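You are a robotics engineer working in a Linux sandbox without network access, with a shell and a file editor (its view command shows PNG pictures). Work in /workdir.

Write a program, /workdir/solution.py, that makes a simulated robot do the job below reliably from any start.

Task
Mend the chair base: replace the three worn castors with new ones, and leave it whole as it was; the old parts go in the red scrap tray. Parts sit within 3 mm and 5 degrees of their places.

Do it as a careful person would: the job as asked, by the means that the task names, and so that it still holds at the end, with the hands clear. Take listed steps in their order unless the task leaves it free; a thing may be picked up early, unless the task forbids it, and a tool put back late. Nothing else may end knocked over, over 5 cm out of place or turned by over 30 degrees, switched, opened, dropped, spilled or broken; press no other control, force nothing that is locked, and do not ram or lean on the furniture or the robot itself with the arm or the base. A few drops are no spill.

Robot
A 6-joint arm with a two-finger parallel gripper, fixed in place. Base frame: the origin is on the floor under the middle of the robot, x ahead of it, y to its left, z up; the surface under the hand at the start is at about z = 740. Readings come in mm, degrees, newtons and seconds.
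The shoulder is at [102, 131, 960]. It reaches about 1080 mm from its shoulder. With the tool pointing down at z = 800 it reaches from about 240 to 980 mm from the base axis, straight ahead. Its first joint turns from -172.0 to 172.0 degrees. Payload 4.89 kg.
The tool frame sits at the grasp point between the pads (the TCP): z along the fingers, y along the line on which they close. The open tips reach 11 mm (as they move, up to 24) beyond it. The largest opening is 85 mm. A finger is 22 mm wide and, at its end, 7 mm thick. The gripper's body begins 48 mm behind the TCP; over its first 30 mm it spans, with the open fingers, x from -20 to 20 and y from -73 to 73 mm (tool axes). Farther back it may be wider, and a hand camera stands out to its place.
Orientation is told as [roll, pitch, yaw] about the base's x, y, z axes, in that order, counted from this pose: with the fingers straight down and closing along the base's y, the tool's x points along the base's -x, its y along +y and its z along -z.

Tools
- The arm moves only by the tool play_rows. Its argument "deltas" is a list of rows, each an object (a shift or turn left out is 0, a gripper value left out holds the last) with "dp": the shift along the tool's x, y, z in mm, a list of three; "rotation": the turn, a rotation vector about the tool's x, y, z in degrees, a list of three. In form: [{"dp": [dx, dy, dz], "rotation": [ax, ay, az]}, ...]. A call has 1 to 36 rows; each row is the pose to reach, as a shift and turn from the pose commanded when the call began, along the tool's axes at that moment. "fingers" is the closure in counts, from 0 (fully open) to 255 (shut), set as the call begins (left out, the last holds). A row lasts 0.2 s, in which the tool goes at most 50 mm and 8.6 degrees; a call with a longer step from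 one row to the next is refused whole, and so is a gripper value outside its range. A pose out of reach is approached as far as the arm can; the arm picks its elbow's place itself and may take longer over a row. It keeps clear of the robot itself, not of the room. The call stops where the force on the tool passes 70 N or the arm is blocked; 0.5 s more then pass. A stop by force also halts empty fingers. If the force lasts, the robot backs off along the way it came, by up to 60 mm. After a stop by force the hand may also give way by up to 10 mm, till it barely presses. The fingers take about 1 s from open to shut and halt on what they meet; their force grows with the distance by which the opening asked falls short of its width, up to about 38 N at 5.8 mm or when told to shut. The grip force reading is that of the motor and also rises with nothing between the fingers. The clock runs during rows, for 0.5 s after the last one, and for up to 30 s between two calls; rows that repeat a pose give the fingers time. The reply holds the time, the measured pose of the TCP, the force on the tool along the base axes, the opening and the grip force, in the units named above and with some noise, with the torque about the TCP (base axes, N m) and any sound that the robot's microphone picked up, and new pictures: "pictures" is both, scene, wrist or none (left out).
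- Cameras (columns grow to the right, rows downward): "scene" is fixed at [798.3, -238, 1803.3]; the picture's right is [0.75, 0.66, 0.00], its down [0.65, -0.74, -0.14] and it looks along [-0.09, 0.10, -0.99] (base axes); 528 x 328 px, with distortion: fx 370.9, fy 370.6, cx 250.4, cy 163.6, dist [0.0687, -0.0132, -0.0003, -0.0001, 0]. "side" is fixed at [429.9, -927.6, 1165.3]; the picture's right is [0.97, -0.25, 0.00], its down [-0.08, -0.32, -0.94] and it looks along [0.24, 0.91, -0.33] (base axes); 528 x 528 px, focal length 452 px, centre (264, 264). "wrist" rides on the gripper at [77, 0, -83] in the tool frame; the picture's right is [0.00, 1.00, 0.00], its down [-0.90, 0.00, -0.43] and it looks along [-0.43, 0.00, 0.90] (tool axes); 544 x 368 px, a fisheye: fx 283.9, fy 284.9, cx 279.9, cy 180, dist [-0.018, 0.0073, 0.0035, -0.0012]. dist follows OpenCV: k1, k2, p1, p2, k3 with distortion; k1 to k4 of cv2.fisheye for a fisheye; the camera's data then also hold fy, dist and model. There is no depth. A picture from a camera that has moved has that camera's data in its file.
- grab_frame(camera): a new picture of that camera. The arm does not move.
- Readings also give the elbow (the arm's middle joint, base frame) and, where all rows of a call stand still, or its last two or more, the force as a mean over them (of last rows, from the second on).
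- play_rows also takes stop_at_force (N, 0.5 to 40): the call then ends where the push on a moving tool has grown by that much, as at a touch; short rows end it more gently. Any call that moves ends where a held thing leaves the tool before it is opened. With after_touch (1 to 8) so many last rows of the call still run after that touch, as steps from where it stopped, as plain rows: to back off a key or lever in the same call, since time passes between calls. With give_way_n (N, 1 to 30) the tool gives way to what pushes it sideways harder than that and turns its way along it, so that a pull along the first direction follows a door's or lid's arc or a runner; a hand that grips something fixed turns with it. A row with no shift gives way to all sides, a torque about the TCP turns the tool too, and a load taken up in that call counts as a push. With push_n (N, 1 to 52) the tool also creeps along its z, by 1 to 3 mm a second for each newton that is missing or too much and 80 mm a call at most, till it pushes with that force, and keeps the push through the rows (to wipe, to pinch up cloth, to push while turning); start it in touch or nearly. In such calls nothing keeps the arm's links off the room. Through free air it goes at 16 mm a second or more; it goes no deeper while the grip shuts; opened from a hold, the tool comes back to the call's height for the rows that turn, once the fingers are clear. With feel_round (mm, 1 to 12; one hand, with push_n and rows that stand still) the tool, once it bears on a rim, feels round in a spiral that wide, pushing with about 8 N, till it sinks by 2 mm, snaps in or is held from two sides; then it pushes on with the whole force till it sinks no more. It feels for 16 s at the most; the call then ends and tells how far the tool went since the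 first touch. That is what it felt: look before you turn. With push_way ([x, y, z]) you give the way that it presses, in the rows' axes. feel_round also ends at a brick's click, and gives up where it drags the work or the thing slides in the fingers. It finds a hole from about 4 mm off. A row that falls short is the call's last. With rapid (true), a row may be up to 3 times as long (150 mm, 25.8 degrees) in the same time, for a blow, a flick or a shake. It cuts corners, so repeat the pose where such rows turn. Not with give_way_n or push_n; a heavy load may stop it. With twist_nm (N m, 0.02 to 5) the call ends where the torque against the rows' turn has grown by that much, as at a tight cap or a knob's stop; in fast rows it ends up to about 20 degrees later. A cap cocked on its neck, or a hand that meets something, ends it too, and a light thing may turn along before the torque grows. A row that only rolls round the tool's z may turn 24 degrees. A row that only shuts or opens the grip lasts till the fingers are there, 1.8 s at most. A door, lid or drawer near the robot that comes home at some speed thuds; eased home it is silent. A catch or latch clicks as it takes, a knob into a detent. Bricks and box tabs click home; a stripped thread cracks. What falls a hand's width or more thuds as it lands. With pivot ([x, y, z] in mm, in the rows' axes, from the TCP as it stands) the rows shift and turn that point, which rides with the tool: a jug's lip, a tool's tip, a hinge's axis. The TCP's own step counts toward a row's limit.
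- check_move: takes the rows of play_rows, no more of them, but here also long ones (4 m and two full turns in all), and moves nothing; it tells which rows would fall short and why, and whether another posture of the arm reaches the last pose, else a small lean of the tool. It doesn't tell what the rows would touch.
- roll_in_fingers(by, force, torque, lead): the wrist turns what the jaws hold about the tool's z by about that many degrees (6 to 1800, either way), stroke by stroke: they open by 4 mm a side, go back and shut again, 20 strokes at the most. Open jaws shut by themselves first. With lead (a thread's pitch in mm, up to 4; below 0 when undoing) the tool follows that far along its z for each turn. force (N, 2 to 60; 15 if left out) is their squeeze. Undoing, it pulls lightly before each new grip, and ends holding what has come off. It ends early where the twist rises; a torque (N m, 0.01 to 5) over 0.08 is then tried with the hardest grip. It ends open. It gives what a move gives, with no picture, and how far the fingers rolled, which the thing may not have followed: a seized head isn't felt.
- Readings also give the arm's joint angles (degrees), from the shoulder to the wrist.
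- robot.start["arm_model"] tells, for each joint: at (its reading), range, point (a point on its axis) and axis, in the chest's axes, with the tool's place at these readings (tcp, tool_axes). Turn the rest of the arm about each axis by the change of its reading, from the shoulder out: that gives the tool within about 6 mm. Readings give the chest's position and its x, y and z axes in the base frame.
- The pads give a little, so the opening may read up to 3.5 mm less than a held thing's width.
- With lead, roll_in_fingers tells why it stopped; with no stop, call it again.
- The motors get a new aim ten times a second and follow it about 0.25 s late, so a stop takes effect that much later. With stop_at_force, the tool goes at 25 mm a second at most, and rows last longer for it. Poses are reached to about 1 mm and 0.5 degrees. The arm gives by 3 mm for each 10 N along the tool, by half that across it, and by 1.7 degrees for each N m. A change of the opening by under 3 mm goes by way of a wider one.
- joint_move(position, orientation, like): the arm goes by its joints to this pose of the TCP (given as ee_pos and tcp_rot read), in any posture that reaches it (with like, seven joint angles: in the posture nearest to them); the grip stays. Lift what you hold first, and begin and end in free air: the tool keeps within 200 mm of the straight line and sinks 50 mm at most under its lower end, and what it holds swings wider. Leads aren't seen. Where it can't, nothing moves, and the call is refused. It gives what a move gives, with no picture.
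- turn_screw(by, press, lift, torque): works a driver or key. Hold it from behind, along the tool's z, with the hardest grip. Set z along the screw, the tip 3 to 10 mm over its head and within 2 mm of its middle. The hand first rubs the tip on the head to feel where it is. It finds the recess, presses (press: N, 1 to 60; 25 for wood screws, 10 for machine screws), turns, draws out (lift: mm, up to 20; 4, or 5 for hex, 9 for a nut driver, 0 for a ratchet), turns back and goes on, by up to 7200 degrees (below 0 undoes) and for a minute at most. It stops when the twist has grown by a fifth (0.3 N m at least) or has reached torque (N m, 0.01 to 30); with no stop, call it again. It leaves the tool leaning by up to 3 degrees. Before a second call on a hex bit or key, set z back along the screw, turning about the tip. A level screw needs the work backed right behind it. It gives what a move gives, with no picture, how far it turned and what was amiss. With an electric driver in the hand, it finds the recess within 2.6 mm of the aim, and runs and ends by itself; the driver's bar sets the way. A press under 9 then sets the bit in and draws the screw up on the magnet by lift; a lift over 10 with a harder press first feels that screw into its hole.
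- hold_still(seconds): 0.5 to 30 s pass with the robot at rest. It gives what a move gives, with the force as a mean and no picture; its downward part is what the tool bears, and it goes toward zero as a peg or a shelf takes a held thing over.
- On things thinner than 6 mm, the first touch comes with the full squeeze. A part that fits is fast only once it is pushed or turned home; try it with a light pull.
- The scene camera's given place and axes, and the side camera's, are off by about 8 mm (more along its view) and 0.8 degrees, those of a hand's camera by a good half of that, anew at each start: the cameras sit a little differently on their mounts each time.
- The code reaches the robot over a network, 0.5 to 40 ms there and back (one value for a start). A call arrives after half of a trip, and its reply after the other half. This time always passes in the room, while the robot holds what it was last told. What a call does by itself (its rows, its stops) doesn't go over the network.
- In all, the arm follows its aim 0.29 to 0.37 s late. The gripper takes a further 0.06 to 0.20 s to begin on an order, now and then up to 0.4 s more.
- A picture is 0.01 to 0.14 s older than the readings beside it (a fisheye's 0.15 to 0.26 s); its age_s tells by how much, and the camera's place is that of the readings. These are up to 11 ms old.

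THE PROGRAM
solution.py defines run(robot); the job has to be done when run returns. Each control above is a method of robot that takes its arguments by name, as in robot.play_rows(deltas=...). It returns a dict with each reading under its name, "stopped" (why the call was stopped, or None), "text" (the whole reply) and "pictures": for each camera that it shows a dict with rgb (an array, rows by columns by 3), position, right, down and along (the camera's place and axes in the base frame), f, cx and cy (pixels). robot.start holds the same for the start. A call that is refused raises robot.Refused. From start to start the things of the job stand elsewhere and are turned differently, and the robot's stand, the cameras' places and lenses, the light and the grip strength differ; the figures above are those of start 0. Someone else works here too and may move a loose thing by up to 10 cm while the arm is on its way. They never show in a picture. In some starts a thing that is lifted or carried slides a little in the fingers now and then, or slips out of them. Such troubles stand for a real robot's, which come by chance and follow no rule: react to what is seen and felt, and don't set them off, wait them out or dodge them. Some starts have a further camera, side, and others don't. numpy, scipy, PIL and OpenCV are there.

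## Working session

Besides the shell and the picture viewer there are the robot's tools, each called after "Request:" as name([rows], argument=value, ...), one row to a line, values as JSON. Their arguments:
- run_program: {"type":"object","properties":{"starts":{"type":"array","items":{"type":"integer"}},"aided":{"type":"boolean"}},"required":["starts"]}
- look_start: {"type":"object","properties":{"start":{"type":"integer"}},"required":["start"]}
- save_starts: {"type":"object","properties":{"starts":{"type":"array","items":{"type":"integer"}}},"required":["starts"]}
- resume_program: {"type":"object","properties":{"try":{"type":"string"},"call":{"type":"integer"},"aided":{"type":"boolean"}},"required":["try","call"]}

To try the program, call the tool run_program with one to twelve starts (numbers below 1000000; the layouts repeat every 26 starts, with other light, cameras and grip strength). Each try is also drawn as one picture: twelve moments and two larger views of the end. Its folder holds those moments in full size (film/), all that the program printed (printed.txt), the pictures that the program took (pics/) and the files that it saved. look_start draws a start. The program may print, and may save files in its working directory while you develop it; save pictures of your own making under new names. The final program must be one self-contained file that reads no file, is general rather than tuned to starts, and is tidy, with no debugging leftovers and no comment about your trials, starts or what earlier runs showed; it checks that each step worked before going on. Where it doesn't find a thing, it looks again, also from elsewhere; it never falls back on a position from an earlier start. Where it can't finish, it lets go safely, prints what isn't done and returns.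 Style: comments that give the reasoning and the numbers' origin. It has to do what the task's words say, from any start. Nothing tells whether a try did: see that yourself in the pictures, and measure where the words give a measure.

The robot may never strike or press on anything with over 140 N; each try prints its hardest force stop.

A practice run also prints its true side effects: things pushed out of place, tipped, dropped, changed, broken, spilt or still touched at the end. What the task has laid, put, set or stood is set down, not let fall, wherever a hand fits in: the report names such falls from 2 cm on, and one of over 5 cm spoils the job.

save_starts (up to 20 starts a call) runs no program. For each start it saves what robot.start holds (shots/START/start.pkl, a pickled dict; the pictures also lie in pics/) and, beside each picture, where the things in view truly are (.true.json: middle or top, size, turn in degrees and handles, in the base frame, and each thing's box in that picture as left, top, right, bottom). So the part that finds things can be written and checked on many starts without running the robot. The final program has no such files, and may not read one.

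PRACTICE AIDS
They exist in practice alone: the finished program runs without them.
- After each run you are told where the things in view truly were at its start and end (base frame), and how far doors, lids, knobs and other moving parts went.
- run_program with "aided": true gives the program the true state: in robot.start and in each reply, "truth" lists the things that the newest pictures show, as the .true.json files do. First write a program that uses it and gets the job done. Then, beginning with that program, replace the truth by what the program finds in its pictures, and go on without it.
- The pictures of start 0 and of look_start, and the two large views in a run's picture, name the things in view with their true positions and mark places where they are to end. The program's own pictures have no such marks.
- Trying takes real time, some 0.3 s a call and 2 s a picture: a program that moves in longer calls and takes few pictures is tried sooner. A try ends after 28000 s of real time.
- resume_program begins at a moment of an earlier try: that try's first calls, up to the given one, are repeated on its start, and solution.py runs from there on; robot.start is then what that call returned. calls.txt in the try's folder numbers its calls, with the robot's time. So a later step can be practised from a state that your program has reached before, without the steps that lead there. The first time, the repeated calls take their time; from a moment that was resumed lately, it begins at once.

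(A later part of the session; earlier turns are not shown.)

```bash
cd /workdir; cat src/s5_scene*
```

```text
# ---------------------------------------------------------------- the work place

def leaning(tools):
    """The cost of each tool pose's lean from straight down. Beyond 73 degrees the wrist nears the table."""
    lean = np.degrees(np.arccos(np.clip(-tools[:, 2, 2], -1, 1)))
    return np.where(lean < 73, 0.5 * (lean / 55) ** 2, np.inf)


class Scene:
    """What is known of the table and the things on it, and the moves that look at them."""

    def __init__(self, arm):
        self.arm = arm
        self.stand = placed(STAND, pose(arm.kinematics.base))
        self.base = self.tray = self.rack = None
        self.castors = []       # all castors but the one in the hand
        self.taken = None       # the castor last taken; it is in the hand while arm.held is set
        self.seats = []         # the pose of each socket's castor as it was found
        self.worn_count = 0
        self.top = None         # the space over the table
        self.bare = None        # open places on the table
        self.mishaps = []       # tool poses at which something went wrong
        self.chance = np.random.default_rng(0)

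    @property
    def table(self):
        return TABLE if self.base is None else self.base.place[2]

    def seat_of(self, castor):
        """The seat whose socket the castor's stem stands in, or None."""
        tip, upright = apply(castor.pose, STEM_TIP), castor.pose[2, 2] > 0.7
        return next((s for s in self.seats if upright and np.linalg.norm(apply(s, STEM_TIP) - tip) < STEM_DEPTH), None)

    def sits_well(self, castor):
        """Within the task's 3 mm and 5 degrees of its seat, less what a measurement may be off."""
        seat = self.seat_of(castor)
        return seat is not None and bool(np.less(apart(castor.pose, seat), (2.5, 4)).all())

    def in_tray(self, place):
        """Whether a castor with its axle at this place lies in the tray, and not on its rim."""
        return bool((abs(apply(inverse(self.tray.pose), place)) < TRAY + (-15, -15, 20)).all())

    def missing(self, shape):
        """How many such castors are not accounted for."""
        known = self.castors + [self.taken] * (self.arm.held is not None)
        return (len(self.seats) if shape is NEW_SHAPE else self.worn_count) - sum(c.shape is shape for c in known)

    def bodies(self, skip=None):
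        return [b for b in (self.base, self.tray, self.rack, *self.castors) if b is not None and b is not skip]

    def solids(self, skip=None):
        """What hides things. The tray is open, so its walls stand in for its outline."""
        walls = [Solid(s.corners, Solid.WARM, s.faces) for s in self.tray.obstacles()] if self.tray else []
        return self.stand + [s for b in self.bodies(skip) for s in (walls if b is self.tray else b.solids())]

    def obstacles(self, skip=None):
        return self.stand[:2] + [s for b in self.bodies(skip) for s in b.obstacles()]

    def room(self, poses):
        return self.arm.room(poses, self.arm.width, self.obstacles(), self.table, self.arm.held)

    def strain(self, tools):
        """A cost for each tool pose: for leaning, for nearness to a joint's limit or a mishap, and for straying.

        The room is known to be free only over the table, so the wrist is best kept within 560 mm of
        the hub. A cost of 1 is about what a second grasp is worth.
        """
        _, spare, links = self.arm.kinematics.solve(tools)
        wrist = links[:, :5]
        stray = (np.linalg.norm(wrist[..., :2] - self.base.place[:2], axis=2) + wrist[..., 3]).max(1)
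        cost = leaning(tools) + np.maximum(12 - spare, 0) / 15 + np.maximum(stray - 560, 0) / 15
        for T in self.mishaps:
            near = np.linalg.norm(tools[:, :3, 3] - T[:3, 3], axis=1) < 25
            cost += 0.7 * near * (tools[:, :3, 2] @ T[:3, 2] > 0.93) * (abs(tools[:, :3, 1] @ T[:3, 1]) > 0.93)
        return np.where(spare > 4, cost, np.inf)

    def effort(self, tools):
        """Roughly the seconds that it takes to get to each of the poses."""
        q = self.arm.kinematics.solve(np.concatenate([[self.arm.aim], tools]))[0]
        distance = np.linalg.norm(tools[:, :3, 3] - self.arm.aim[:3, 3], axis=1)
        return np.maximum(abs(q[1:] - q[0]).max(1) / 40, distance / 200)

    def route(self, start, goal, width, held=None, skip=None, clearances=(18, 11)):
        """A way from start to goal, or None: the stations in the open, from the first to the last.

        An end that lies close to something is joined to the open by a straight line.
        """
        room = functools.partial(self.arm.room, width=width, solids=self.obstacles(skip), table=self.table, held=held)
        if room([goal])[0] < 0:
            return None

        def exits(T):
            gap = room([T])[0]
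            if gap > 20:
                return [T]
            found = []
            for way in (Z, -T[:3, 2], unit(Z - T[:3, 2])):
                line = [shifted(T, far * way) for far in range(8, 161, 8)]
                gaps = room(line)
                gaps = gaps[np.minimum.accumulate(gaps) > min(gap - 1.5, 4)]
                if len(gaps):
                    end = np.minimum(gaps, 21).argmax()
                    found.append((min(gaps[end], 21) + gaps[:end + 1].min() / 10, line[end]))
            return [T for _, T in sorted(found, key=lambda pair: -pair[0])] + [T]

        def free(way, clear):
            path = self.arm.kinematics.path(way)
            # Loose things may have been moved, so away from its ends the way stays above them all.
            floor = np.min([T[2, 3] - 1 + 0.5 * np.linalg.norm(path[:, :2, 3] - T[:2, 3], axis=1)
                            for T in (way[0], way[-1])], axis=0)
            return (path[:, 2, 3] >= np.minimum(floor, self.table + 118)).all() and room(path).min() > clear

        def over(a, b):
            low, high = sorted((a[2, 3], b[2, 3]))
            yield [a, b]
            for height in sorted([high, *(h for h in self.table + np.arange(120, 400, 30) if h > low + 10)]):
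                yield [a] + [shifted(T, max(height - T[2, 3], 0) * Z) for T in (a, b)] + [b]

        def inwards(ends, clear):
            hub = self.base.place if self.base else goal[:3, 3]
            inward = unit((self.arm.kinematics.base - hub) * (1, 1, 0))
            middle = pose(hub * (1, 1, 0) + 60 * inward + (self.table + 260) * Z,
                          turn(bearing(-inward) * Z) @ Arm.DOWN)
            steps = self.chance.uniform((-70, -70, 0, -15, -15, 0), (70, 70, 110, 15, 15, 0), (40, 6))
            ways = ([T, nudged(T, step), middle] for step in [np.zeros(6), *steps] for T in ends)
            return next((way for way in ways if free(way, clear)), None)

        starts, goals = exits(start), exits(goal)
        for clear in clearances:
            firsts, lasts = ([T for T, gap in zip(ends, room(ends)) if gap > clear] for ends in (starts, goals))
            for a, b in itertools.product(firsts[:2], lasts[:2]):
                for way in over(a, b):
                    if free(way, clear):
                        return way
            # At the end of its reach the arm cannot rise, so there the way leads in over the base first.
            there = lasts and inwards(firsts, clear)
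            back = there and inwards(lasts, clear)
            if back:
                return there + back[1::-1]
        return None

    def travel(self, *goals):
        """Goes to the first of the goals to which there is a free way.

        It feels its way where things are near, and from 90 mm over the table down, where a thing
        that someone has moved could be.
        """
        arm = self.arm
        for goal in goals:
            way = self.route(arm.aim, goal, arm.width, arm.held, clearances=(18, 11, 6))
            if way is None:
                continue
            if way[0] is not arm.aim:
                arm.go(way[:1], speed=25, guard=10)
            path = arm.kinematics.path(way)
            last = max(np.flatnonzero(lowest(path, arm.balls(arm.width, arm.held)) > self.table + 90), default=0)
            if last > 0:
                arm.go(path[1:last + 1], speed=200 if arm.held is None else 140)
            if last < len(path) - 1 or way[-1] is not goal:
                arm.go([*path[last + 1:], goal], speed=25, guard=10)
            return
        raise Trouble('there is no free way')

    # ------------------------------------------------------------ looking

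    def view(self, of_held=False):
        view = self.arm.view(of_held=of_held)
        view.white = table_colour(view, self.base)
        return view

    def viewpoints(self, target, distance):
        """Tool poses, clear of everything, from which the hand camera faces the target."""
        ways = [Z] + [np.cos(np.radians(e)) * heading(a) + np.sin(np.radians(e)) * Z
                      for e, step in ((75, 45), (60, 30), (47, 20), (35, 20)) for a in range(0, 360, step)]
        cameras = []
        for way in ways:
            for angle in range(0, 360, 30):
                right = unit(np.cross(-way, np.cross(heading(angle), -way)))
                # The target sits 8 degrees above the picture's middle, away from the fingers.
                axes = np.column_stack([right, np.cross(-way, right), -way]) @ turn(-8 * X)
                cameras.append(pose(target + distance * way, axes))
        cameras = np.array(cameras)
        tools = cameras @ inverse(self.arm.camera)
        ok = (tools[:, 2, 2] < -0.6) & (tools[:, 2, 3] > self.table + 112) & (self.strain(tools) < 0.9)
        if ok.any():
            ok[ok] = self.room(tools[ok]) > 24
        return tools[ok], cameras[ok]

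    def look_from(self, tools, merits):
        """A picture from the best of the poses that can be got to."""
        self.travel(*tools[np.argsort(-merits)[:8]])
        return self.view()

    def look_round(self, target, count, distance=230, skip=None, views=()):
        """More pictures of the target, from well-spread directions in which little hides it."""
        views = list(views)
        tools, cameras = (np.concatenate(part) for part in
                          zip(*(self.viewpoints(target, distance + more) for more in (0, 70))))
        if len(tools) == 0:
            return self.look_round(target, count, distance + 140, skip, views) if distance < 450 else views
        eyes, each = np.unique(cameras[:, :3, 3].round(), axis=0, return_inverse=True)
        solids = self.solids(skip)
        dark = [s for s in solids if s.tone in (Solid.DARK, None)]
        points = target + np.concatenate([box(*[(-22, 0, 22)] * 3), lathe([(42, 0)], sides=8)])
        shown = []
        for eye in eyes:
            rays, far = unit(points - eye), np.linalg.norm(points - eye, axis=1)
            free, on_dark = first_hit(solids, eye, rays) > far - 15, np.isfinite(first_hit(dark, eye, rays))
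            shown.append(np.mean(free * (1 - 0.7 * on_dark)) * (distance / far.mean()) ** 0.5)
        ways = unit(cameras[:, :3, 3] - target)
        for _ in range(count):
            nearest = np.max([ways @ unit(v.eye - target) for v in views] or [0 * ways[:, 0]], axis=0)
            spread = np.minimum(np.degrees(np.arccos(np.clip(nearest, -1, 1))) / 50, 1)
            views.append(self.look_from(tools, np.array(shown)[each.ravel()] * spread - 0.04 * self.effort(tools)))
        return views

    def overview(self, turned=0.0):
        """A picture from above each gap between the legs, or above each leg if turned by 36.

        The hand faces outwards for each, which shows the table's rim and the camera's mounting error.
        """
        views = []
        far_side = bearing(self.base.place)
        for angle in far_side + np.sort((bearing(self.base.pose[:3, 0]) + 36 + turned - far_side + 72 * np.arange(5)) % 360):
            out = heading(angle)
            target = self.base.place + 210 * out
            tools, cameras = self.viewpoints(target, 400)
            if len(tools):
                steep = unit(cameras[:, :3, 3] - target) @ unit(Z + 0.2 * out)
                views.append(self.look_from(tools, 4 * steep - cameras[:, :3, 1] @ out - 0.03 * self.effort(tools)))
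        return views

    def find_base(self):
        """Finds the chair base in the fixed camera, and makes sure of it from above."""
        for aside in (0, 1, -1):
            if aside:
                # The arm may have hidden it.
                self.base = None
                self.travel(pose(480 * heading(55 * aside) + (TABLE + 380) * Z, turn(55 * aside * Z) @ Arm.DOWN))
            for _, T in find_star(self.arm.view('scene'), (0, 0), 1200, TABLE, 2):
                self.base = Body(T, BASE_SHAPE)
                tools, cameras = self.viewpoints(T[:3, 3], 460)
                if len(tools) == 0:
                    continue
                view = self.look_from(tools, -3 * cameras[:, 2, 2] - 0.03 * self.effort(tools))
                self.base.pose = find_star(view, T[:3, 3], 330, TABLE)[0][1]
                fit([self.base], [view], [], (8, 5, 3), ON_TABLE)
                share, count = support(self.base, [view], [], 2.5)
                if share > 0.45 and count > 150:
                    return view
        raise Trouble('the chair base was not found')

    def find_all_seated(self, views):
        places = apply(self.base.pose, [LEG_LENGTH * heading(72 * k) + SEATED * Z for k in range(5)])
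        return [c for c in (find_seated(place, views, self.base.solids()) for place in places) if c is not None]

    def survey(self):
        """Measures the base and the hand camera's mount together, and notes how each castor sits."""
        views = [self.find_base()] + self.overview()
        for turned in (36, 18, None):
            fit([self.base], views, [], (6, 4, 3, 2), UPRIGHT, True)
            self.castors = self.find_all_seated(views)
            if len(self.castors) == 5 and sum(c.worn for c in self.castors) == 3:
                break
            if turned is None:
                raise Trouble('three worn and two good castors were not made out on the base')
            views += self.overview(turned)
        # From above, height cannot be told from the camera's offset; slanting close views settle it.
        nearest = min(self.castors, key=lambda c: np.linalg.norm(c.place[:2]))
        views += self.look_round(nearest.place - 20 * Z, 3, 220, nearest)
        fit([self.base] + self.castors, views, [], (4, 3, 2, 2), UPRIGHT, True)
        for castor in self.castors:
            # The socket's place is known better from the whole base than from one castor.
            angle = bearing(apply(inverse(self.base.pose), apply(castor.pose, STEM_TIP)))
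            socket = apply(self.base.pose, LEG_LENGTH * heading(72 * round(angle / 72)) + SEATED * Z)
            self.seats.append(pose(socket, castor.pose[:3, :3]) @ pose(-STEM_X * X))
        self.worn_count = sum(c.worn for c in self.castors)
        self.top = find_top(views, self.base.place, self.solids())
        return views

    def take_stock(self):
        """Finds everything anew. Where something is missing, it looks from above the legs as well."""
        views = self.overview() if self.seats else self.survey()
        self.check_seats(views)
        grid = plane(self.base.place, 660, 6, self.table)
        for again in (False, True):
            if again:
                views += self.overview(36)
            self.tray = self.rack = None
            self.tray, self.rack = [find_block(views, grid, self.top, self.solids(), *looks) for looks in (
                (is_red, TRAY, TRAY_SHAPE, TRAY_BULK), (is_wood, RACK, RACK_SHAPE, None))]
            self.find_loose(views, grid)
            if self.tray and self.rack and self.missing(NEW_SHAPE) <= 0 and self.missing(WORN_SHAPE) <= 0:
                break
        if self.tray is None:
            raise Trouble('the tray was not found')
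        grid = grid[::4, ::4]
        share, seen = colour_map(views, grid, is_bare, self.solids())
        self.bare = grid[(share > 0.6) & (seen > 1) & (self.top.distance(grid) < -70)
                         & (np.linalg.norm(grid - self.base.place, axis=-1) < 440)]

    def check_seats(self, views):
        """Finds what each socket holds; it takes a closer look at whatever is not as expected."""
        for seat in self.seats:
            place = apply(seat, STEM_X * X)
            known = next((c for c in self.castors if self.seat_of(c) is seat), None)
            seen = find_seated(place, views, self.base.solids())
            if (known or seen) and not (known and seen and seen.worn == known.worn and self.sits_well(seen)):
                seen = find_seated(place, views + self.look_round(place, 3, skip=known), self.base.solids(), (0, 7, 14))
            self.castors = [c for c in self.castors + [seen] if c is not known and c is not None]

    def seeing(self, views, place):
        return [view for view in views if view.sees(place[None], self.base.solids())[0]]

    def find_loose(self, views, grid):
        """Finds the loose castors: where they were, where the pictures suggest one, and where one was lost."""
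        lost = []
        for castor in [c for c in self.castors if self.seat_of(c) is None]:
            solids = in_line(self.solids(castor), views, castor.place)
            worth, seen = fitted(castor.shape, castor.pose, views, solids, self.table)
            if worth > 0.65:
                castor.pose = seen.pose
            else:
                self.castors.remove(castor)
                lost.append(castor)
        for shape in (NEW_SHAPE, WORN_SHAPE):
            tried = []
            while self.missing(shape) > 0 and len(tried) < 8:
                places = itertools.chain(itertools.islice(spots(shape, views, grid, self.top, self.solids()), 6),
                                         (c.place for c in lost if c.shape is shape))
                done = tried + [c.place for c in self.castors]
                spot = next((p for p in places if cdist([p], done).min(initial=np.inf) > 32), None)
                if spot is None:
                    break
                tried.append(spot)
                near = self.seeing(views, spot)
                worth, castor = find_castor(shape, spot, near, self.solids(), self.table) if len(near) > 2 else (0, None)
                if worth < 0.7:
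                    worth, castor = find_castor(shape, spot, near + self.look_round(spot, 3), self.solids(), self.table)
                if worth > 0.55 and cdist([castor.place], [c.place for c in self.castors]).min(initial=np.inf) > 35:
                    self.castors.append(castor)

    def measure(self, castor):
        """Measures a loose castor from close by, and returns the pictures."""
        views = self.look_round(castor.place, 2, skip=castor)
        for enough, sure in ((0.7, 0.07), (0.65, 0.05), (0.55, 0)):
            worth, seen = find_castor(castor.shape, castor.place, views, self.solids(castor), self.table, castor.pose)
            if worth < 0.3:
                break
            lead, seen = either_way(seen, views, self.solids(castor), self.table)
            if worth > 0.55:
                castor.pose = seen.pose
            if worth > enough and lead >= sure:
                return views
            if sure:
                # A further picture is best spent on the neck, with the castor's own body counted as hiding it.
                views = self.look_round(apply(castor.pose, -30 * Z), 1, views=views)
        raise Trouble('a castor is not where it was expected')

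    def confirm(self, castor, views):
        """A last look before the hand closes in on a loose castor, since it may have been moved."""
        view, was = self.view(), castor.pose
        solids = in_line(self.solids(castor), [view], castor.place)
        # From this near, 2.5 pixels are about 1.3 mm.
        share, count = support(castor, [view], solids, 2.5)
        fit([castor], views + [view], self.solids(castor), (3, 2))
        if (share < 0.42 and count > 30) or not np.less(apart(castor.pose, was), (4, 7)).all():
            raise Trouble('a castor is no longer where it was')

    def confirm_tray(self):
        """The same for the tray: its outline is there, and it is red within."""
        view = self.view()
        others = [s for b in self.bodies(self.tray) for s in b.solids()]
        within = apply(self.tray.pose, box(np.arange(-130, 131, 10), np.arange(-55, 56, 10), [TRAY[2]]))
        within = within[view.sees(within)]
        within = within[np.isinf(first_hit(others, view.eye, unit(within - view.eye)))]
        red = is_red(view.sample(view.rgb, view.pixels(within)) / view.white)
        share, count = support(self.tray, [view], others, 3)
        if (share < 0.55 and count > 40) or (~red).sum() > 0.3 * len(red) + 5:
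            raise Trouble('the tray is no longer where it was')

    def measure_held(self):
        """Finds how the castor sits between the fingers, where it may have slid or been taken for its twin."""
        view, tool = self.view(of_held=True), self.arm.pose
        was = tool @ self.arm.held
        others = in_line(self.solids(), [view], was[:3, 3])
        found = []
        for shape, T, doubt in ([(WORN_SHAPE, was, 0)] if self.taken.worn else
                                [(NEAR_SHAPE, was, 0), (NEAR_SHAPE, twin(was), 0.04)]):
            share, seen = find_held(shape, T, view, tool, others)
            found.append((share + stem_merit(seen, [view], others) - doubt, seen.pose))
        self.taken.pose = best_of(found)[1]
        self.arm.held = inverse(tool) @ self.taken.pose
```

```bash
cd /workdir; cat src/s6_plan*
```

```text
# ---------------------------------------------------------------- planning

Grip = collections.namedtuple('Grip', 'tool width cost back angle', defaults=(0, 0))    # tool: in the castor's frame
Plan = collections.namedtuple('Plan', 'cost risk grip opening way_out target way_in')    # risk: the grasp's cost
Drag = collections.namedtuple('Drag', 'tool opening pull')
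STAND_OFF = 60.0        # the hand comes in, and leaves, along its own axis over this length
HOVER = 50.0            # a carried castor pauses this far short of its place
LET_GO = 8              # the fingers open by this much to leave a castor
SURE = 0.9              # grips that cost less than this hold a castor steadily enough to fit it
AWKWARD = 1.8           # rather than by a grasp that costs more, a castor is first dragged into the open
# Ways to lay a castor down: axes, height, and a cost that grows as the stem points less downwards.
LYING = ([(lying(tilt, 0), height, cost) for (tilt, height), cost in zip(RESTS.items(), (0, 0.3, 1, 1.5))]
         + [(lying(0, 0, lean), CASTOR_WIDTH / 2, 0.6) for lean in (90, -90)])


@functools.lru_cache(maxsize=None)
def grips():
    """Ways to hold a castor. Across the wheels' faces is best, across the hood's two lips next.

    Across the treads or on the stem it may swivel, but those grips let the hand into tight corners.
    """
    pinches = [(Y, 0 * Z, 46, 10, (0, 7, 14, 21), 0.0), (X, -3 * Z, 60, 10, (0, 6, 11), 0.55)]
    rims = np.concatenate([s.corners for s in DRUM])
    for angle in range(0, 180, 15):
        across = turn(angle * Y) @ X
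        low, high = (rims @ across).min(), (rims @ across).max()
        pinches += [(across, across * (low + high) / 2 + y * Y, 2 * round((high - low) / 2), 15, (0, 10), 1.0)
                    for y in (-19, 0, 19)]
        pinches += [(heading(angle), STEM_TIP + 10 * Z, 11, 15, (5, 16), 1.2)]
    found = []
    for closing, middle, width, step, backs, cost in pinches:
        first = unit(np.cross(closing, Y if abs(closing[1]) < 0.9 else X))
        for angle, side, back in itertools.product(range(0, 360, step), (1, -1), backs):
            along = turn(angle * closing) @ first
            tool = pose(middle - back * along, np.column_stack([np.cross(side * closing, along), side * closing, along]))
            # The pads, 22 mm wide and reaching 17 mm beyond the TCP, must cover part of a wheel.
            if abs(middle[1] + (14 - back) * along[1] * (middle[1] * along[1] < 0)) < 20:
                found.append(Grip(tool, width, cost + 0.3 * (back / 14) ** 2, back, angle))
    gaps = [clearance(carried(g.tool[None], hand_balls(g.width + 8)), CASTOR_BULK)[0] for g in found]
    return [grip for grip, gap in zip(found, gaps) if gap > 1.5]


def tightness(gap):
    """The cost of passing this close; parts are placed to about 1 mm, so under 2 mm is ruled out."""
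    return np.where(gap > 2, 1.5 * np.exp(-(np.maximum(gap, 2) - 2) / 2.5), np.inf)


def hides_stem(grip, camera):
    """The cost of a grip in which the hand camera cannot see the stem, and so misjudges a swivel."""
    eye = (grip.tool @ camera)[:3, 3]
    return 0.5 * np.isfinite(first_hit(BLACK_PARTS, eye, unit(STEM_TIP + 6 * Z - eye)[None])[0])


def fits_after(poses, grip_of, ways):
    """For castors resting in the tray (in its frame): whether the second can be brought in after the first.

    Seen from above, one that lies there is a 55 x 46 mm block, 59 mm high, with a stem that reaches
    55 mm from the axle. It is given 3 mm all round, on a map of 3 mm cells.
    """
    columns, rows = np.arange(-144, 145, 3), np.arange(-69, 70, 3)
    cells = box(columns, rows, [0])
    taken, swept = np.zeros((2, len(poses), len(cells)), np.float32)
    for k, (T, grip, way) in enumerate(zip(poses, grip_of, ways)):
        local = (cells - T[:3, 3]) @ turn(bearing(T[:3, 0]) * Z)
        taken[k] = ((abs(local[:, :2] - (2, 0)) < (30.5, 26)).all(1) | (abs(local[:, :2] - (40, 0)) < (18, 12)).all(1))
        hand = apply(T @ grip.tool, hand_balls(grip.width + LET_GO)[:, :3])
        both = np.concatenate([hand, apply(T, CASTOR_SKIN)])
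        points = np.concatenate([both + far * way for far in (0, 15, 30, 45)] + [hand - 15 * (T @ grip.tool)[:3, 2]])
        points = points[(points[:, 2] < TRAY_FLOOR + 61) & (abs(points[:, :2]) < TRAY[:2]).all(1)]
        column, row = np.round((points[:, :2] - cells[0, :2]) / 3).astype(int).T
        swept[k, column * len(rows) + row] = 1
    return taken @ swept.T == 0


class Planner:
    """Chooses how to take a castor and where to bring it. Targets are castor poses with costs.

    For the castor in the hand, grip is the one by which it is held, and only the landing is left to choose.
    """

    def __init__(self, scene, castor, grip=None):
        self.scene, self.castor = scene, castor
        self.obstacles = scene.obstacles(castor)
        self.grip = grip
        self.grasps = None if grip is None else [(grip.cost, grip, None)]

    def least(self, tools, moves):
        """The least gap of the hand over the moves, each a width, a rise and a way back along its axis."""
        gaps = np.full(len(tools), FAR)
        for width, rise, back in moves:
            ok = np.flatnonzero(gaps > 1)
            if len(ok):
                poses = pose(rise * Z) @ tools[ok] @ pose(-back * Z)
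                gaps[ok] = np.minimum(gaps[ok], self.scene.arm.room(poses, width, self.obstacles, self.scene.table))
        return gaps

    def off_table(self, tools, width):
        """Which of the poses point downwards and keep the hand off the table: a quick first test."""
        ok = np.flatnonzero(tools[:, 2, 2] < -0.29)
        return ok[lowest(tools[ok], hand_balls(width)) > self.scene.table + 3]

    def coming_in(self, tools, width, opening):
        return self.least(tools, [(opening, 0, back) for back in np.linspace(0, STAND_OFF, 6)] + [(width, 0, 0)])

    def castor_gaps(self, poses, but_floor=False, more=()):
        """The castor's gap at each pose. The tray's floor is no obstacle to what is to rest on it."""
        floor = self.scene.table + TRAY_FLOOR + 1 if but_floor else 0
        solids = [s for s in self.obstacles if s.high[2] > floor]
        return clearance(carried(poses, balls(CASTOR_SKIN, 0)), [*solids, *more])

    def sliding_gaps(self, poses):
        """The same for a castor moved along the ground. The tray counts whole, or its thin walls would be missed."""
        tray = [] if self.scene.in_tray(self.castor.place) else self.scene.tray.solids()
        return self.castor_gaps(poses, True, tray)

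    def free_grasps(self):
        """The grips that the hand can get to, each with its cost and the opening to come in with."""
        if self.grasps is None:
            self.grasps = []
            for width in {grip.width for grip in grips()}:
                family = [grip for grip in grips() if grip.width == width]
                tools = self.castor.pose @ np.array([grip.tool for grip in family])
                costs = np.tile(self.scene.strain(tools) + [grip.cost for grip in family], (2, 1))
                # A wide opening forgives more, a narrow one needs less room.
                for row, more, penalty in ((0, 9, 0.2), (1, 20, 0)):
                    ok = np.isfinite(costs[0])
                    costs[row, ~ok] = np.inf
                    costs[row, ok] += penalty + tightness(self.coming_in(tools[ok], width, width + more))
                self.grasps += [(cost.min(), grip, width + (9, 20)[cost.argmin()])
                                for cost, grip in zip(costs.T, family) if np.isfinite(cost.min())]
        return self.grasps

    def way_out(self, tool, grip):
        """Stations on which the held castor comes free: up, back, or first sideways from under a leg."""
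        if self.grip is not None:
            return [self.scene.arm.aim]
        if self.scene.seat_of(self.castor) is not None:
            # The stem begins inside its socket, so only the hand's room counts.
            free = self.least(tool[None], [(grip.width, rise, 0) for rise in (15, 30, 45)])[0] > 2
            return [shifted(tool, 45 * Z)] if free else None
        lifted = shifted(tool, 3 * Z)
        ways = [[shifted(tool, 50 * Z)]] + [[lifted, shifted(lifted, 55 * unit(rise * Z - tool[:3, 2]))] for rise in (1, 0)]
        ways += [[lifted, shifted(lifted, far * heading(a)), shifted(lifted, far * heading(a) + 50 * Z)]
                 for far in (15, 30, 55) for a in range(0, 360, 30)]
        best = (1.0, None)
        for way in ways:
            path = self.scene.arm.kinematics.path([tool] + way, gap=6)
            gaps = self.sliding_gaps(path @ inverse(grip.tool))
            # It may begin in touch with something, but has to come away from it.
            gone = np.linalg.norm(path[:, :3, 3] - tool[:3, 3], axis=1)
            spare = (gaps - np.minimum(gaps[0] - 4 + 0.15 * gone, 0)).min()
            if spare > best[0]:
                spare = min(spare, self.least(path, [(grip.width, 0, 0)]).min() - 0.5)
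                best = max(best, (spare, way), key=lambda pair: pair[0])
            if best[0] > 3.5:
                break
        return best[1]

    def setting_down(self, poses, grip):
        """For each target: the least gap in bringing the castor there and leaving, and the way it comes from.

        It comes straight down, or else along the hand's own axis, which gets it under a leg.
        """
        tools = poses @ grip.tool
        gaps = self.coming_in(tools, grip.width, grip.width + LET_GO)
        ways = np.tile(Z, (len(poses), 1))
        ok = np.flatnonzero(gaps > 2)
        if len(ok):
            down = self.least(tools[ok], [(grip.width, rise, 0) for rise in (15, 30, 45, 60)])
            slant = np.full(len(ok), FAR)
            for far in range(12, 61, 8):
                down = np.minimum(down, 2 + self.castor_gaps(pose((far + 18) * Z) @ poses[ok]))
                slant = np.minimum(slant, self.castor_gaps(tools[ok] @ pose(-far * Z) @ inverse(grip.tool), True))
            # A stem has to go in upright.
            slanted = (slant > down) & (down < np.minimum(gaps[ok], 6)) & (poses[ok, 2, 2] < 0.99)
            gaps[ok] = np.minimum(gaps[ok], np.where(slanted, slant, down))
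            ways[ok[slanted]] = -tools[ok[slanted], :3, 2]
        return gaps, ways

    def landing(self, grip, targets, limit=np.inf):
        """The cost, pose and way in of the best target that this grip can bring a castor to."""
        poses, costs = targets
        tools = poses @ grip.tool
        ok = self.off_table(tools, grip.width + LET_GO)
        best = (limit, None, None)
        if len(ok) == 0:
            return best
        poses, tools = poses[ok], tools[ok]
        costs = costs[ok] + self.scene.strain(tools) + 0.02 * self.scene.effort(tools)
        order = np.argsort(costs)
        for first in range(0, min(len(order), 400), 25):
            some = order[first:first + 25]
            some = some[costs[some] < best[0] - 0.1]
            if len(some) == 0:
                break
            gaps, ways = self.setting_down(poses[some], grip)
            total = costs[some] + tightness(gaps)
            if total.min() < best[0]:
                best = (total.min(), poses[some[total.argmin()]], ways[total.argmin()])
        return best

    def plan(self, targets, extra=lambda grip: 0.0):
        """The cheapest grasp from which the castor gets to one of the targets; None if there is none."""
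        poses, costs = targets
        order = np.argsort(costs)
        # The cheapest target of each attitude and height tells what a grip may achieve at best.
        kinds = order[np.unique(poses[order, 2].round(2) + 0.0, axis=0, return_index=True)[1]]
        options = []
        for cost, grip, opening in self.free_grasps():
            tools = poses[kinds] @ grip.tool
            more = (costs[kinds] + leaning(tools))[self.off_table(tools, grip.width + LET_GO)].min(initial=np.inf)
            options.append((cost + extra(grip) + more, cost + extra(grip), grip, opening))
        best = Plan(np.inf, *[None] * 6)
        for count, (at_best, cost, grip, opening) in enumerate(sorted(options, key=lambda option: option[0])):
            # The longer the search has gone on, the more a further option has to promise.
            if at_best >= best.cost - 0.01 * count:
                break
            more, target, way_in = self.landing(grip, targets, best.cost - cost)
            way_out = None if target is None else self.way_out(self.castor.pose @ grip.tool, grip)
            if way_out and self.scene.route(way_out[-1], shifted(target, HOVER * way_in) @ grip.tool, grip.width,
                                            inverse(grip.tool), self.castor):
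                best = Plan(cost + more, cost - extra(grip), grip, opening, way_out, target, way_in)
        return best if best.grip else None

    def free_seats(self):
        taken = [self.scene.seat_of(c) for c in self.scene.castors if c is not self.castor]
        seats = [seat for seat in self.scene.seats if not any(seat is other for other in taken)]
        return np.array(seats).reshape(-1, 4, 4), np.zeros(len(seats))

    def resting(self, places, costs, yaws, rests, gap):
        """Targets: the castor at rest on each place in each attitude, where nothing is within gap of it."""
        turned = np.array([pose(height * Z, turn(yaw * Z) @ axes) for axes, height, _ in rests for yaw in yaws])
        poses = (np.array([pose(p) for p in places]).reshape(-1, 1, 4, 4) @ turned).reshape(-1, 4, 4)
        costs = np.add.outer(costs, np.repeat([cost for *_, cost in rests], len(yaws))).ravel()
        gaps = self.castor_gaps(poses, True) - gap
        return poses[gaps > 0], costs[gaps > 0] + 0.5 * np.exp(-gaps[gaps > 0] / 4)

    def tray_places(self, rests, raised=0):
        tray = self.scene.tray
        places = box(np.arange(-102, 103, 8.5), np.arange(-32, 33, 8), [TRAY_FLOOR + raised])
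        return self.resting(apply(tray.pose, places), np.zeros(len(places)),
                            bearing(tray.pose[:3, 0]) + np.arange(0, 360, 22.5), rests, 2.5)

    def packed(self, to_come):
        """Places on the tray's floor, stem down. Those that leave most choice to the castors to come cost least."""
        tray = self.scene.tray
        poses, costs = self.tray_places(LYING[:1])
        # How easily the hand gets to each place is judged with a few grips across the faces.
        samples = [Grip(pose(axes=turn(angle * Y) @ turn(side * Z) @ Arm.DOWN) @ pose(-21 * Z), 46, 0)
                   for angle in (40, 20, 0, 70) for side in (0, 180)]
        ease, easiest, ways = np.zeros(len(poses)), np.zeros(len(poses), int), np.zeros((len(poses), 3))
        for k, grip in enumerate(samples):
            cost = costs + self.scene.strain(poses @ grip.tool)
            todo = np.flatnonzero(np.exp(-cost) > 2 * ease + 0.01)
            if len(todo):
                gaps, way = self.setting_down(poses[todo], grip)
                new = np.exp(-cost[todo] - tightness(gaps))
                better, todo = new > ease[todo], todo[new > ease[todo]]
                ease[todo], easiest[todo], ways[todo] = new[better], k, way[better]
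        ok = ease > 0
        if to_come == 0 or not ok.any():
            return poses[ok], costs[ok]
        # then[i, j] weighs place j once i is taken; the sum over all sequels measures the choice left.
        then = ease[ok].astype(np.float32) * fits_after(
            inverse(tray.pose) @ poses[ok], [samples[k] for k in easiest[ok]], ways[ok] @ tray.pose[:3, :3])
        choice = then.sum(1) + 1e-3
        if to_come > 1:
            choice = 1e-3 * choice + ((then @ then.T) * then).sum(1)
        return poses[ok], costs[ok] - 0.5 * np.log(choice / choice.max())

    def table_places(self):
        """Open places on the table, within easy reach, from which a castor can be taken anew."""
        places = self.scene.bare
        gaps = np.min([s.distance(places + height * Z) for s in self.obstacles for height in (20, 80, 140)], axis=0)
        reach = np.linalg.norm(places[:, :2], axis=1)
        costs = (np.maximum(95 - gaps, 0) / 30 + np.maximum(abs(reach - 620) - 130, 0) / 100
                 + np.linalg.norm(places - self.castor.place, axis=1) / 600)
        chosen = []
        for k in np.argsort(costs):
            if len(chosen) < 12 and all(np.linalg.norm(places[k] - places[other]) > 60 for other in chosen):
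                chosen.append(k)
        rests = LYING
        if self.grip is not None:
            # Failing all else, it is let down just as it hangs in the upright hand.
            axes = Arm.DOWN @ self.grip.tool[:3, :3].T
            rests = rests + [(axes, -(CASTOR_SKIN @ axes[2]).min(), 5)]
        return self.resting(places[chosen], costs[chosen], np.arange(0, 360, 30), rests, 10)

    def stopovers(self):
        """Places on the table for a new castor, with the cost of getting it from there into a socket.

        That is judged with a sample of the grips. One that only gets it onto its stem end leaves a
        further grasp and an easy landing to do, which come to about 2.
        """
        poses, costs = self.table_places()
        onward, seats = np.full(len(poses), 6.0), self.free_seats()
        stem_down = np.array([pose((self.scene.table + height) * Z, axes) for axes, height, _ in LYING[:2]])
        for grip in [g for g in grips() if (g.back in (6, 7) and g.angle % 20 == 0) or (g.back == 10 and g.angle % 30 == 0)]:
            tools = stem_down @ grip.tool
            cost = 2 + leaning(tools)[self.off_table(tools, grip.width + LET_GO)].min(initial=np.inf)
            if grip.cost < SURE:
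                cost = min(cost, hides_stem(grip, self.scene.arm.camera) + self.landing(grip, seats)[0])
            ok = np.flatnonzero(grip.cost + cost < onward - 0.1)
            ok = ok[self.off_table(poses[ok] @ grip.tool, grip.width + 20)]
            if len(ok):
                total = grip.cost + cost + self.scene.strain(poses[ok] @ grip.tool)
                ok, total = ok[total < onward[ok] - 0.1], total[total < onward[ok] - 0.1]
                moves = [(grip.width + 20, 0, back) for back in (0, STAND_OFF)]
                onward[ok] = np.minimum(onward[ok], total + tightness(self.least(poses[ok] @ grip.tool, moves)))
        return poses, costs + onward

    def openness(self, poses):
        """How well the hand gets at a castor in each pose: by the free grips, and by the room above it."""
        above = np.stack([balls(poses[:, :3, 3] + height * Z, 35) for height in (45, 85, 125)], 1)
        total = np.full(len(poses), 0.01)
        lifts = np.min([self.castor_gaps(pose(rise * Z) @ poses) for rise in (20, 40)], axis=0) > 0
        for grip in [g for g in grips() if g.back in (6, 14, 16) and g.angle % 30 == 0]:
            ok = self.off_table(poses @ grip.tool, grip.width + 12)
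            if len(ok):
                tools = poses[ok] @ grip.tool
                gaps = self.least(tools, [(grip.width + 12, 0, 0), (grip.width + 12, 0, STAND_OFF)])
                total[ok] += np.exp(-2.5 * grip.cost - self.scene.strain(tools) - tightness(gaps - 2)) * (0.3 + lifts[ok])
        return np.log(total) + clearance(above, self.obstacles) / 12

    def nips(self, tools):
        """The poses centred on what lies between their pads, each with an opening, a cost and the hand's gap.

        The cost is for pads that would close on a slope, or on two spots that are not opposite.
        """
        castor, rows = self.castor, np.arange(len(tools))
        x, y, z, _ = np.moveaxis(carried(np.linalg.inv(tools) @ castor.pose, balls(CASTOR_SKIN, 0)), -1, 0)
        # The middle of a pad, and all that a finger passes on its way in.
        on, by = (abs(x) < 8) & (z < 15) & (z > -12), (abs(x) < 14) & (z < 26)
        a, b = np.where(on, y, -99).argmax(1), np.where(on, y, 99).argmin(1)
        high, low = np.where(by, y, -99).max(1), np.where(by, y, 99).min(1)
        width, slope = y[rows, a] - y[rows, b], np.maximum(high - y[rows, a], y[rows, b] - low)
        skew = np.hypot(x[rows, a] - x[rows, b], z[rows, a] - z[rows, b]) / np.maximum(width, 1)
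        tools = tools.copy()
        tools[:, :3, 3] += tools[:, :3, 1] * (high + low)[:, None] / 2
        openings = 4 * np.ceil((high - low + 6) / 4)
        costs = np.where(on.any(1) & (width > 9) & (openings < OPEN), (slope / 3) ** 2 + skew, np.inf)
        costs[costs < 3] += self.scene.strain(tools)[costs < 3]
        gaps = np.full(len(tools), -FAR)
        for opening in np.unique(openings[costs < 4]):
            some = (costs < 4) & (openings == opening)
            past = clearance(carried(inverse(castor.pose) @ tools[some], hand_balls(opening)), CASTOR_BULK)
            gaps[some] = np.minimum(self.coming_in(tools[some], max(opening - 16, 8), opening), 2 * past + 1)
        return tools, openings, costs, gaps

    def pinches(self):
        """Ways to nip the castor anyhow, good enough to drag it: 200 random ones, each improved by trial."""
        def merits(found):
            return 0.5 * np.minimum(found[3], 5) - found[2]

        roll, lean, side, back = self.scene.chance.uniform(0, (360, 1, 360, 14), (8000, 4)).T
        tools = np.tile(np.eye(4), (len(roll), 1, 1))
        tools[:, :3, :3] = Rotation.from_euler('zyz', np.c_[roll, 180 - 72 * lean ** 0.5, side], True).as_matrix()
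        tools[:, :3, 3] = apply(self.castor.pose, self.scene.chance.choice(CASTOR_SKIN, len(tools)))
        tools[:, :3, 3] -= back[:, None] * tools[:, :3, 2]
        found = self.nips(tools)
        found = [values[np.argsort(-merits(found))[:200]] for values in found]
        for spread in np.linspace(4, 1, 30):
            steps = self.scene.chance.normal(0, spread, (len(found[0]), 6)) * (1, 1, 1, 2, 2, 2)
            tried = self.nips(np.array([nudged(T, step) for T, step in zip(found[0], steps)]))
            better = merits(tried) > merits(found)
            for values, new in zip(found, tried):
                values[better] = new[better]
        return [values[found[3] > 2] for values in found[:3]]

    def drag(self, stuck):
        """The pinch and straight pull that get the castor furthest into the open; None if nothing helps.

        For a castor that is stuck any gain is worth it, else it has to outweigh the pinch's own cost.
        """
        castor, scene = self.castor, self.scene
        tools, openings, costs = self.pinches()
        touching = self.sliding_gaps(castor.pose[None])[0] - 2
        # It stays 50 mm from the table's rim, or as far as it is now.
        rim = max(scene.top.distance(castor.place) + 1, -50)
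        options = []
        for angle in range(0, 360, 15):
            gaps = np.full(len(tools), FAR)
            for far in range(8, 129, 8):
                move = pose(far * heading(angle))
                after = move @ castor.pose
                for opening in np.unique(openings[gaps > 2]):
                    some = (gaps > 2) & (openings == opening)
                    gaps[some] = np.minimum(gaps[some], self.least(move @ tools[some], [(opening, 0, 0)]))
                if ((gaps <= 2).all() or self.sliding_gaps(after[None])[0] < min(touching + 0.05 * far, 0)
                        or scene.top.distance(after[:3, 3]) > rim):
                    break
                total = costs + tightness(gaps) + far / 100
                options.append((total.min(), total.argmin(), move))
        if not options:
            return None
        costs, chosen, moves = map(np.array, zip(*options))
        gains = self.openness(moves @ castor.pose) - self.openness(castor.pose[None])
        for k in np.argsort(costs - gains)[:40]:
            tool, opening = tools[chosen[k]], openings[chosen[k]]
            if (gains[k] > (0.2 if stuck else 1 + costs[k]) and self.coming_in(moves[[k]] @ tool, opening, opening)[0] > 2
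                    and scene.route(scene.arm.aim, tool @ pose(-STAND_OFF * Z), opening)):
                return Drag(tool, opening, moves[k, :3, 3])
        return None
```

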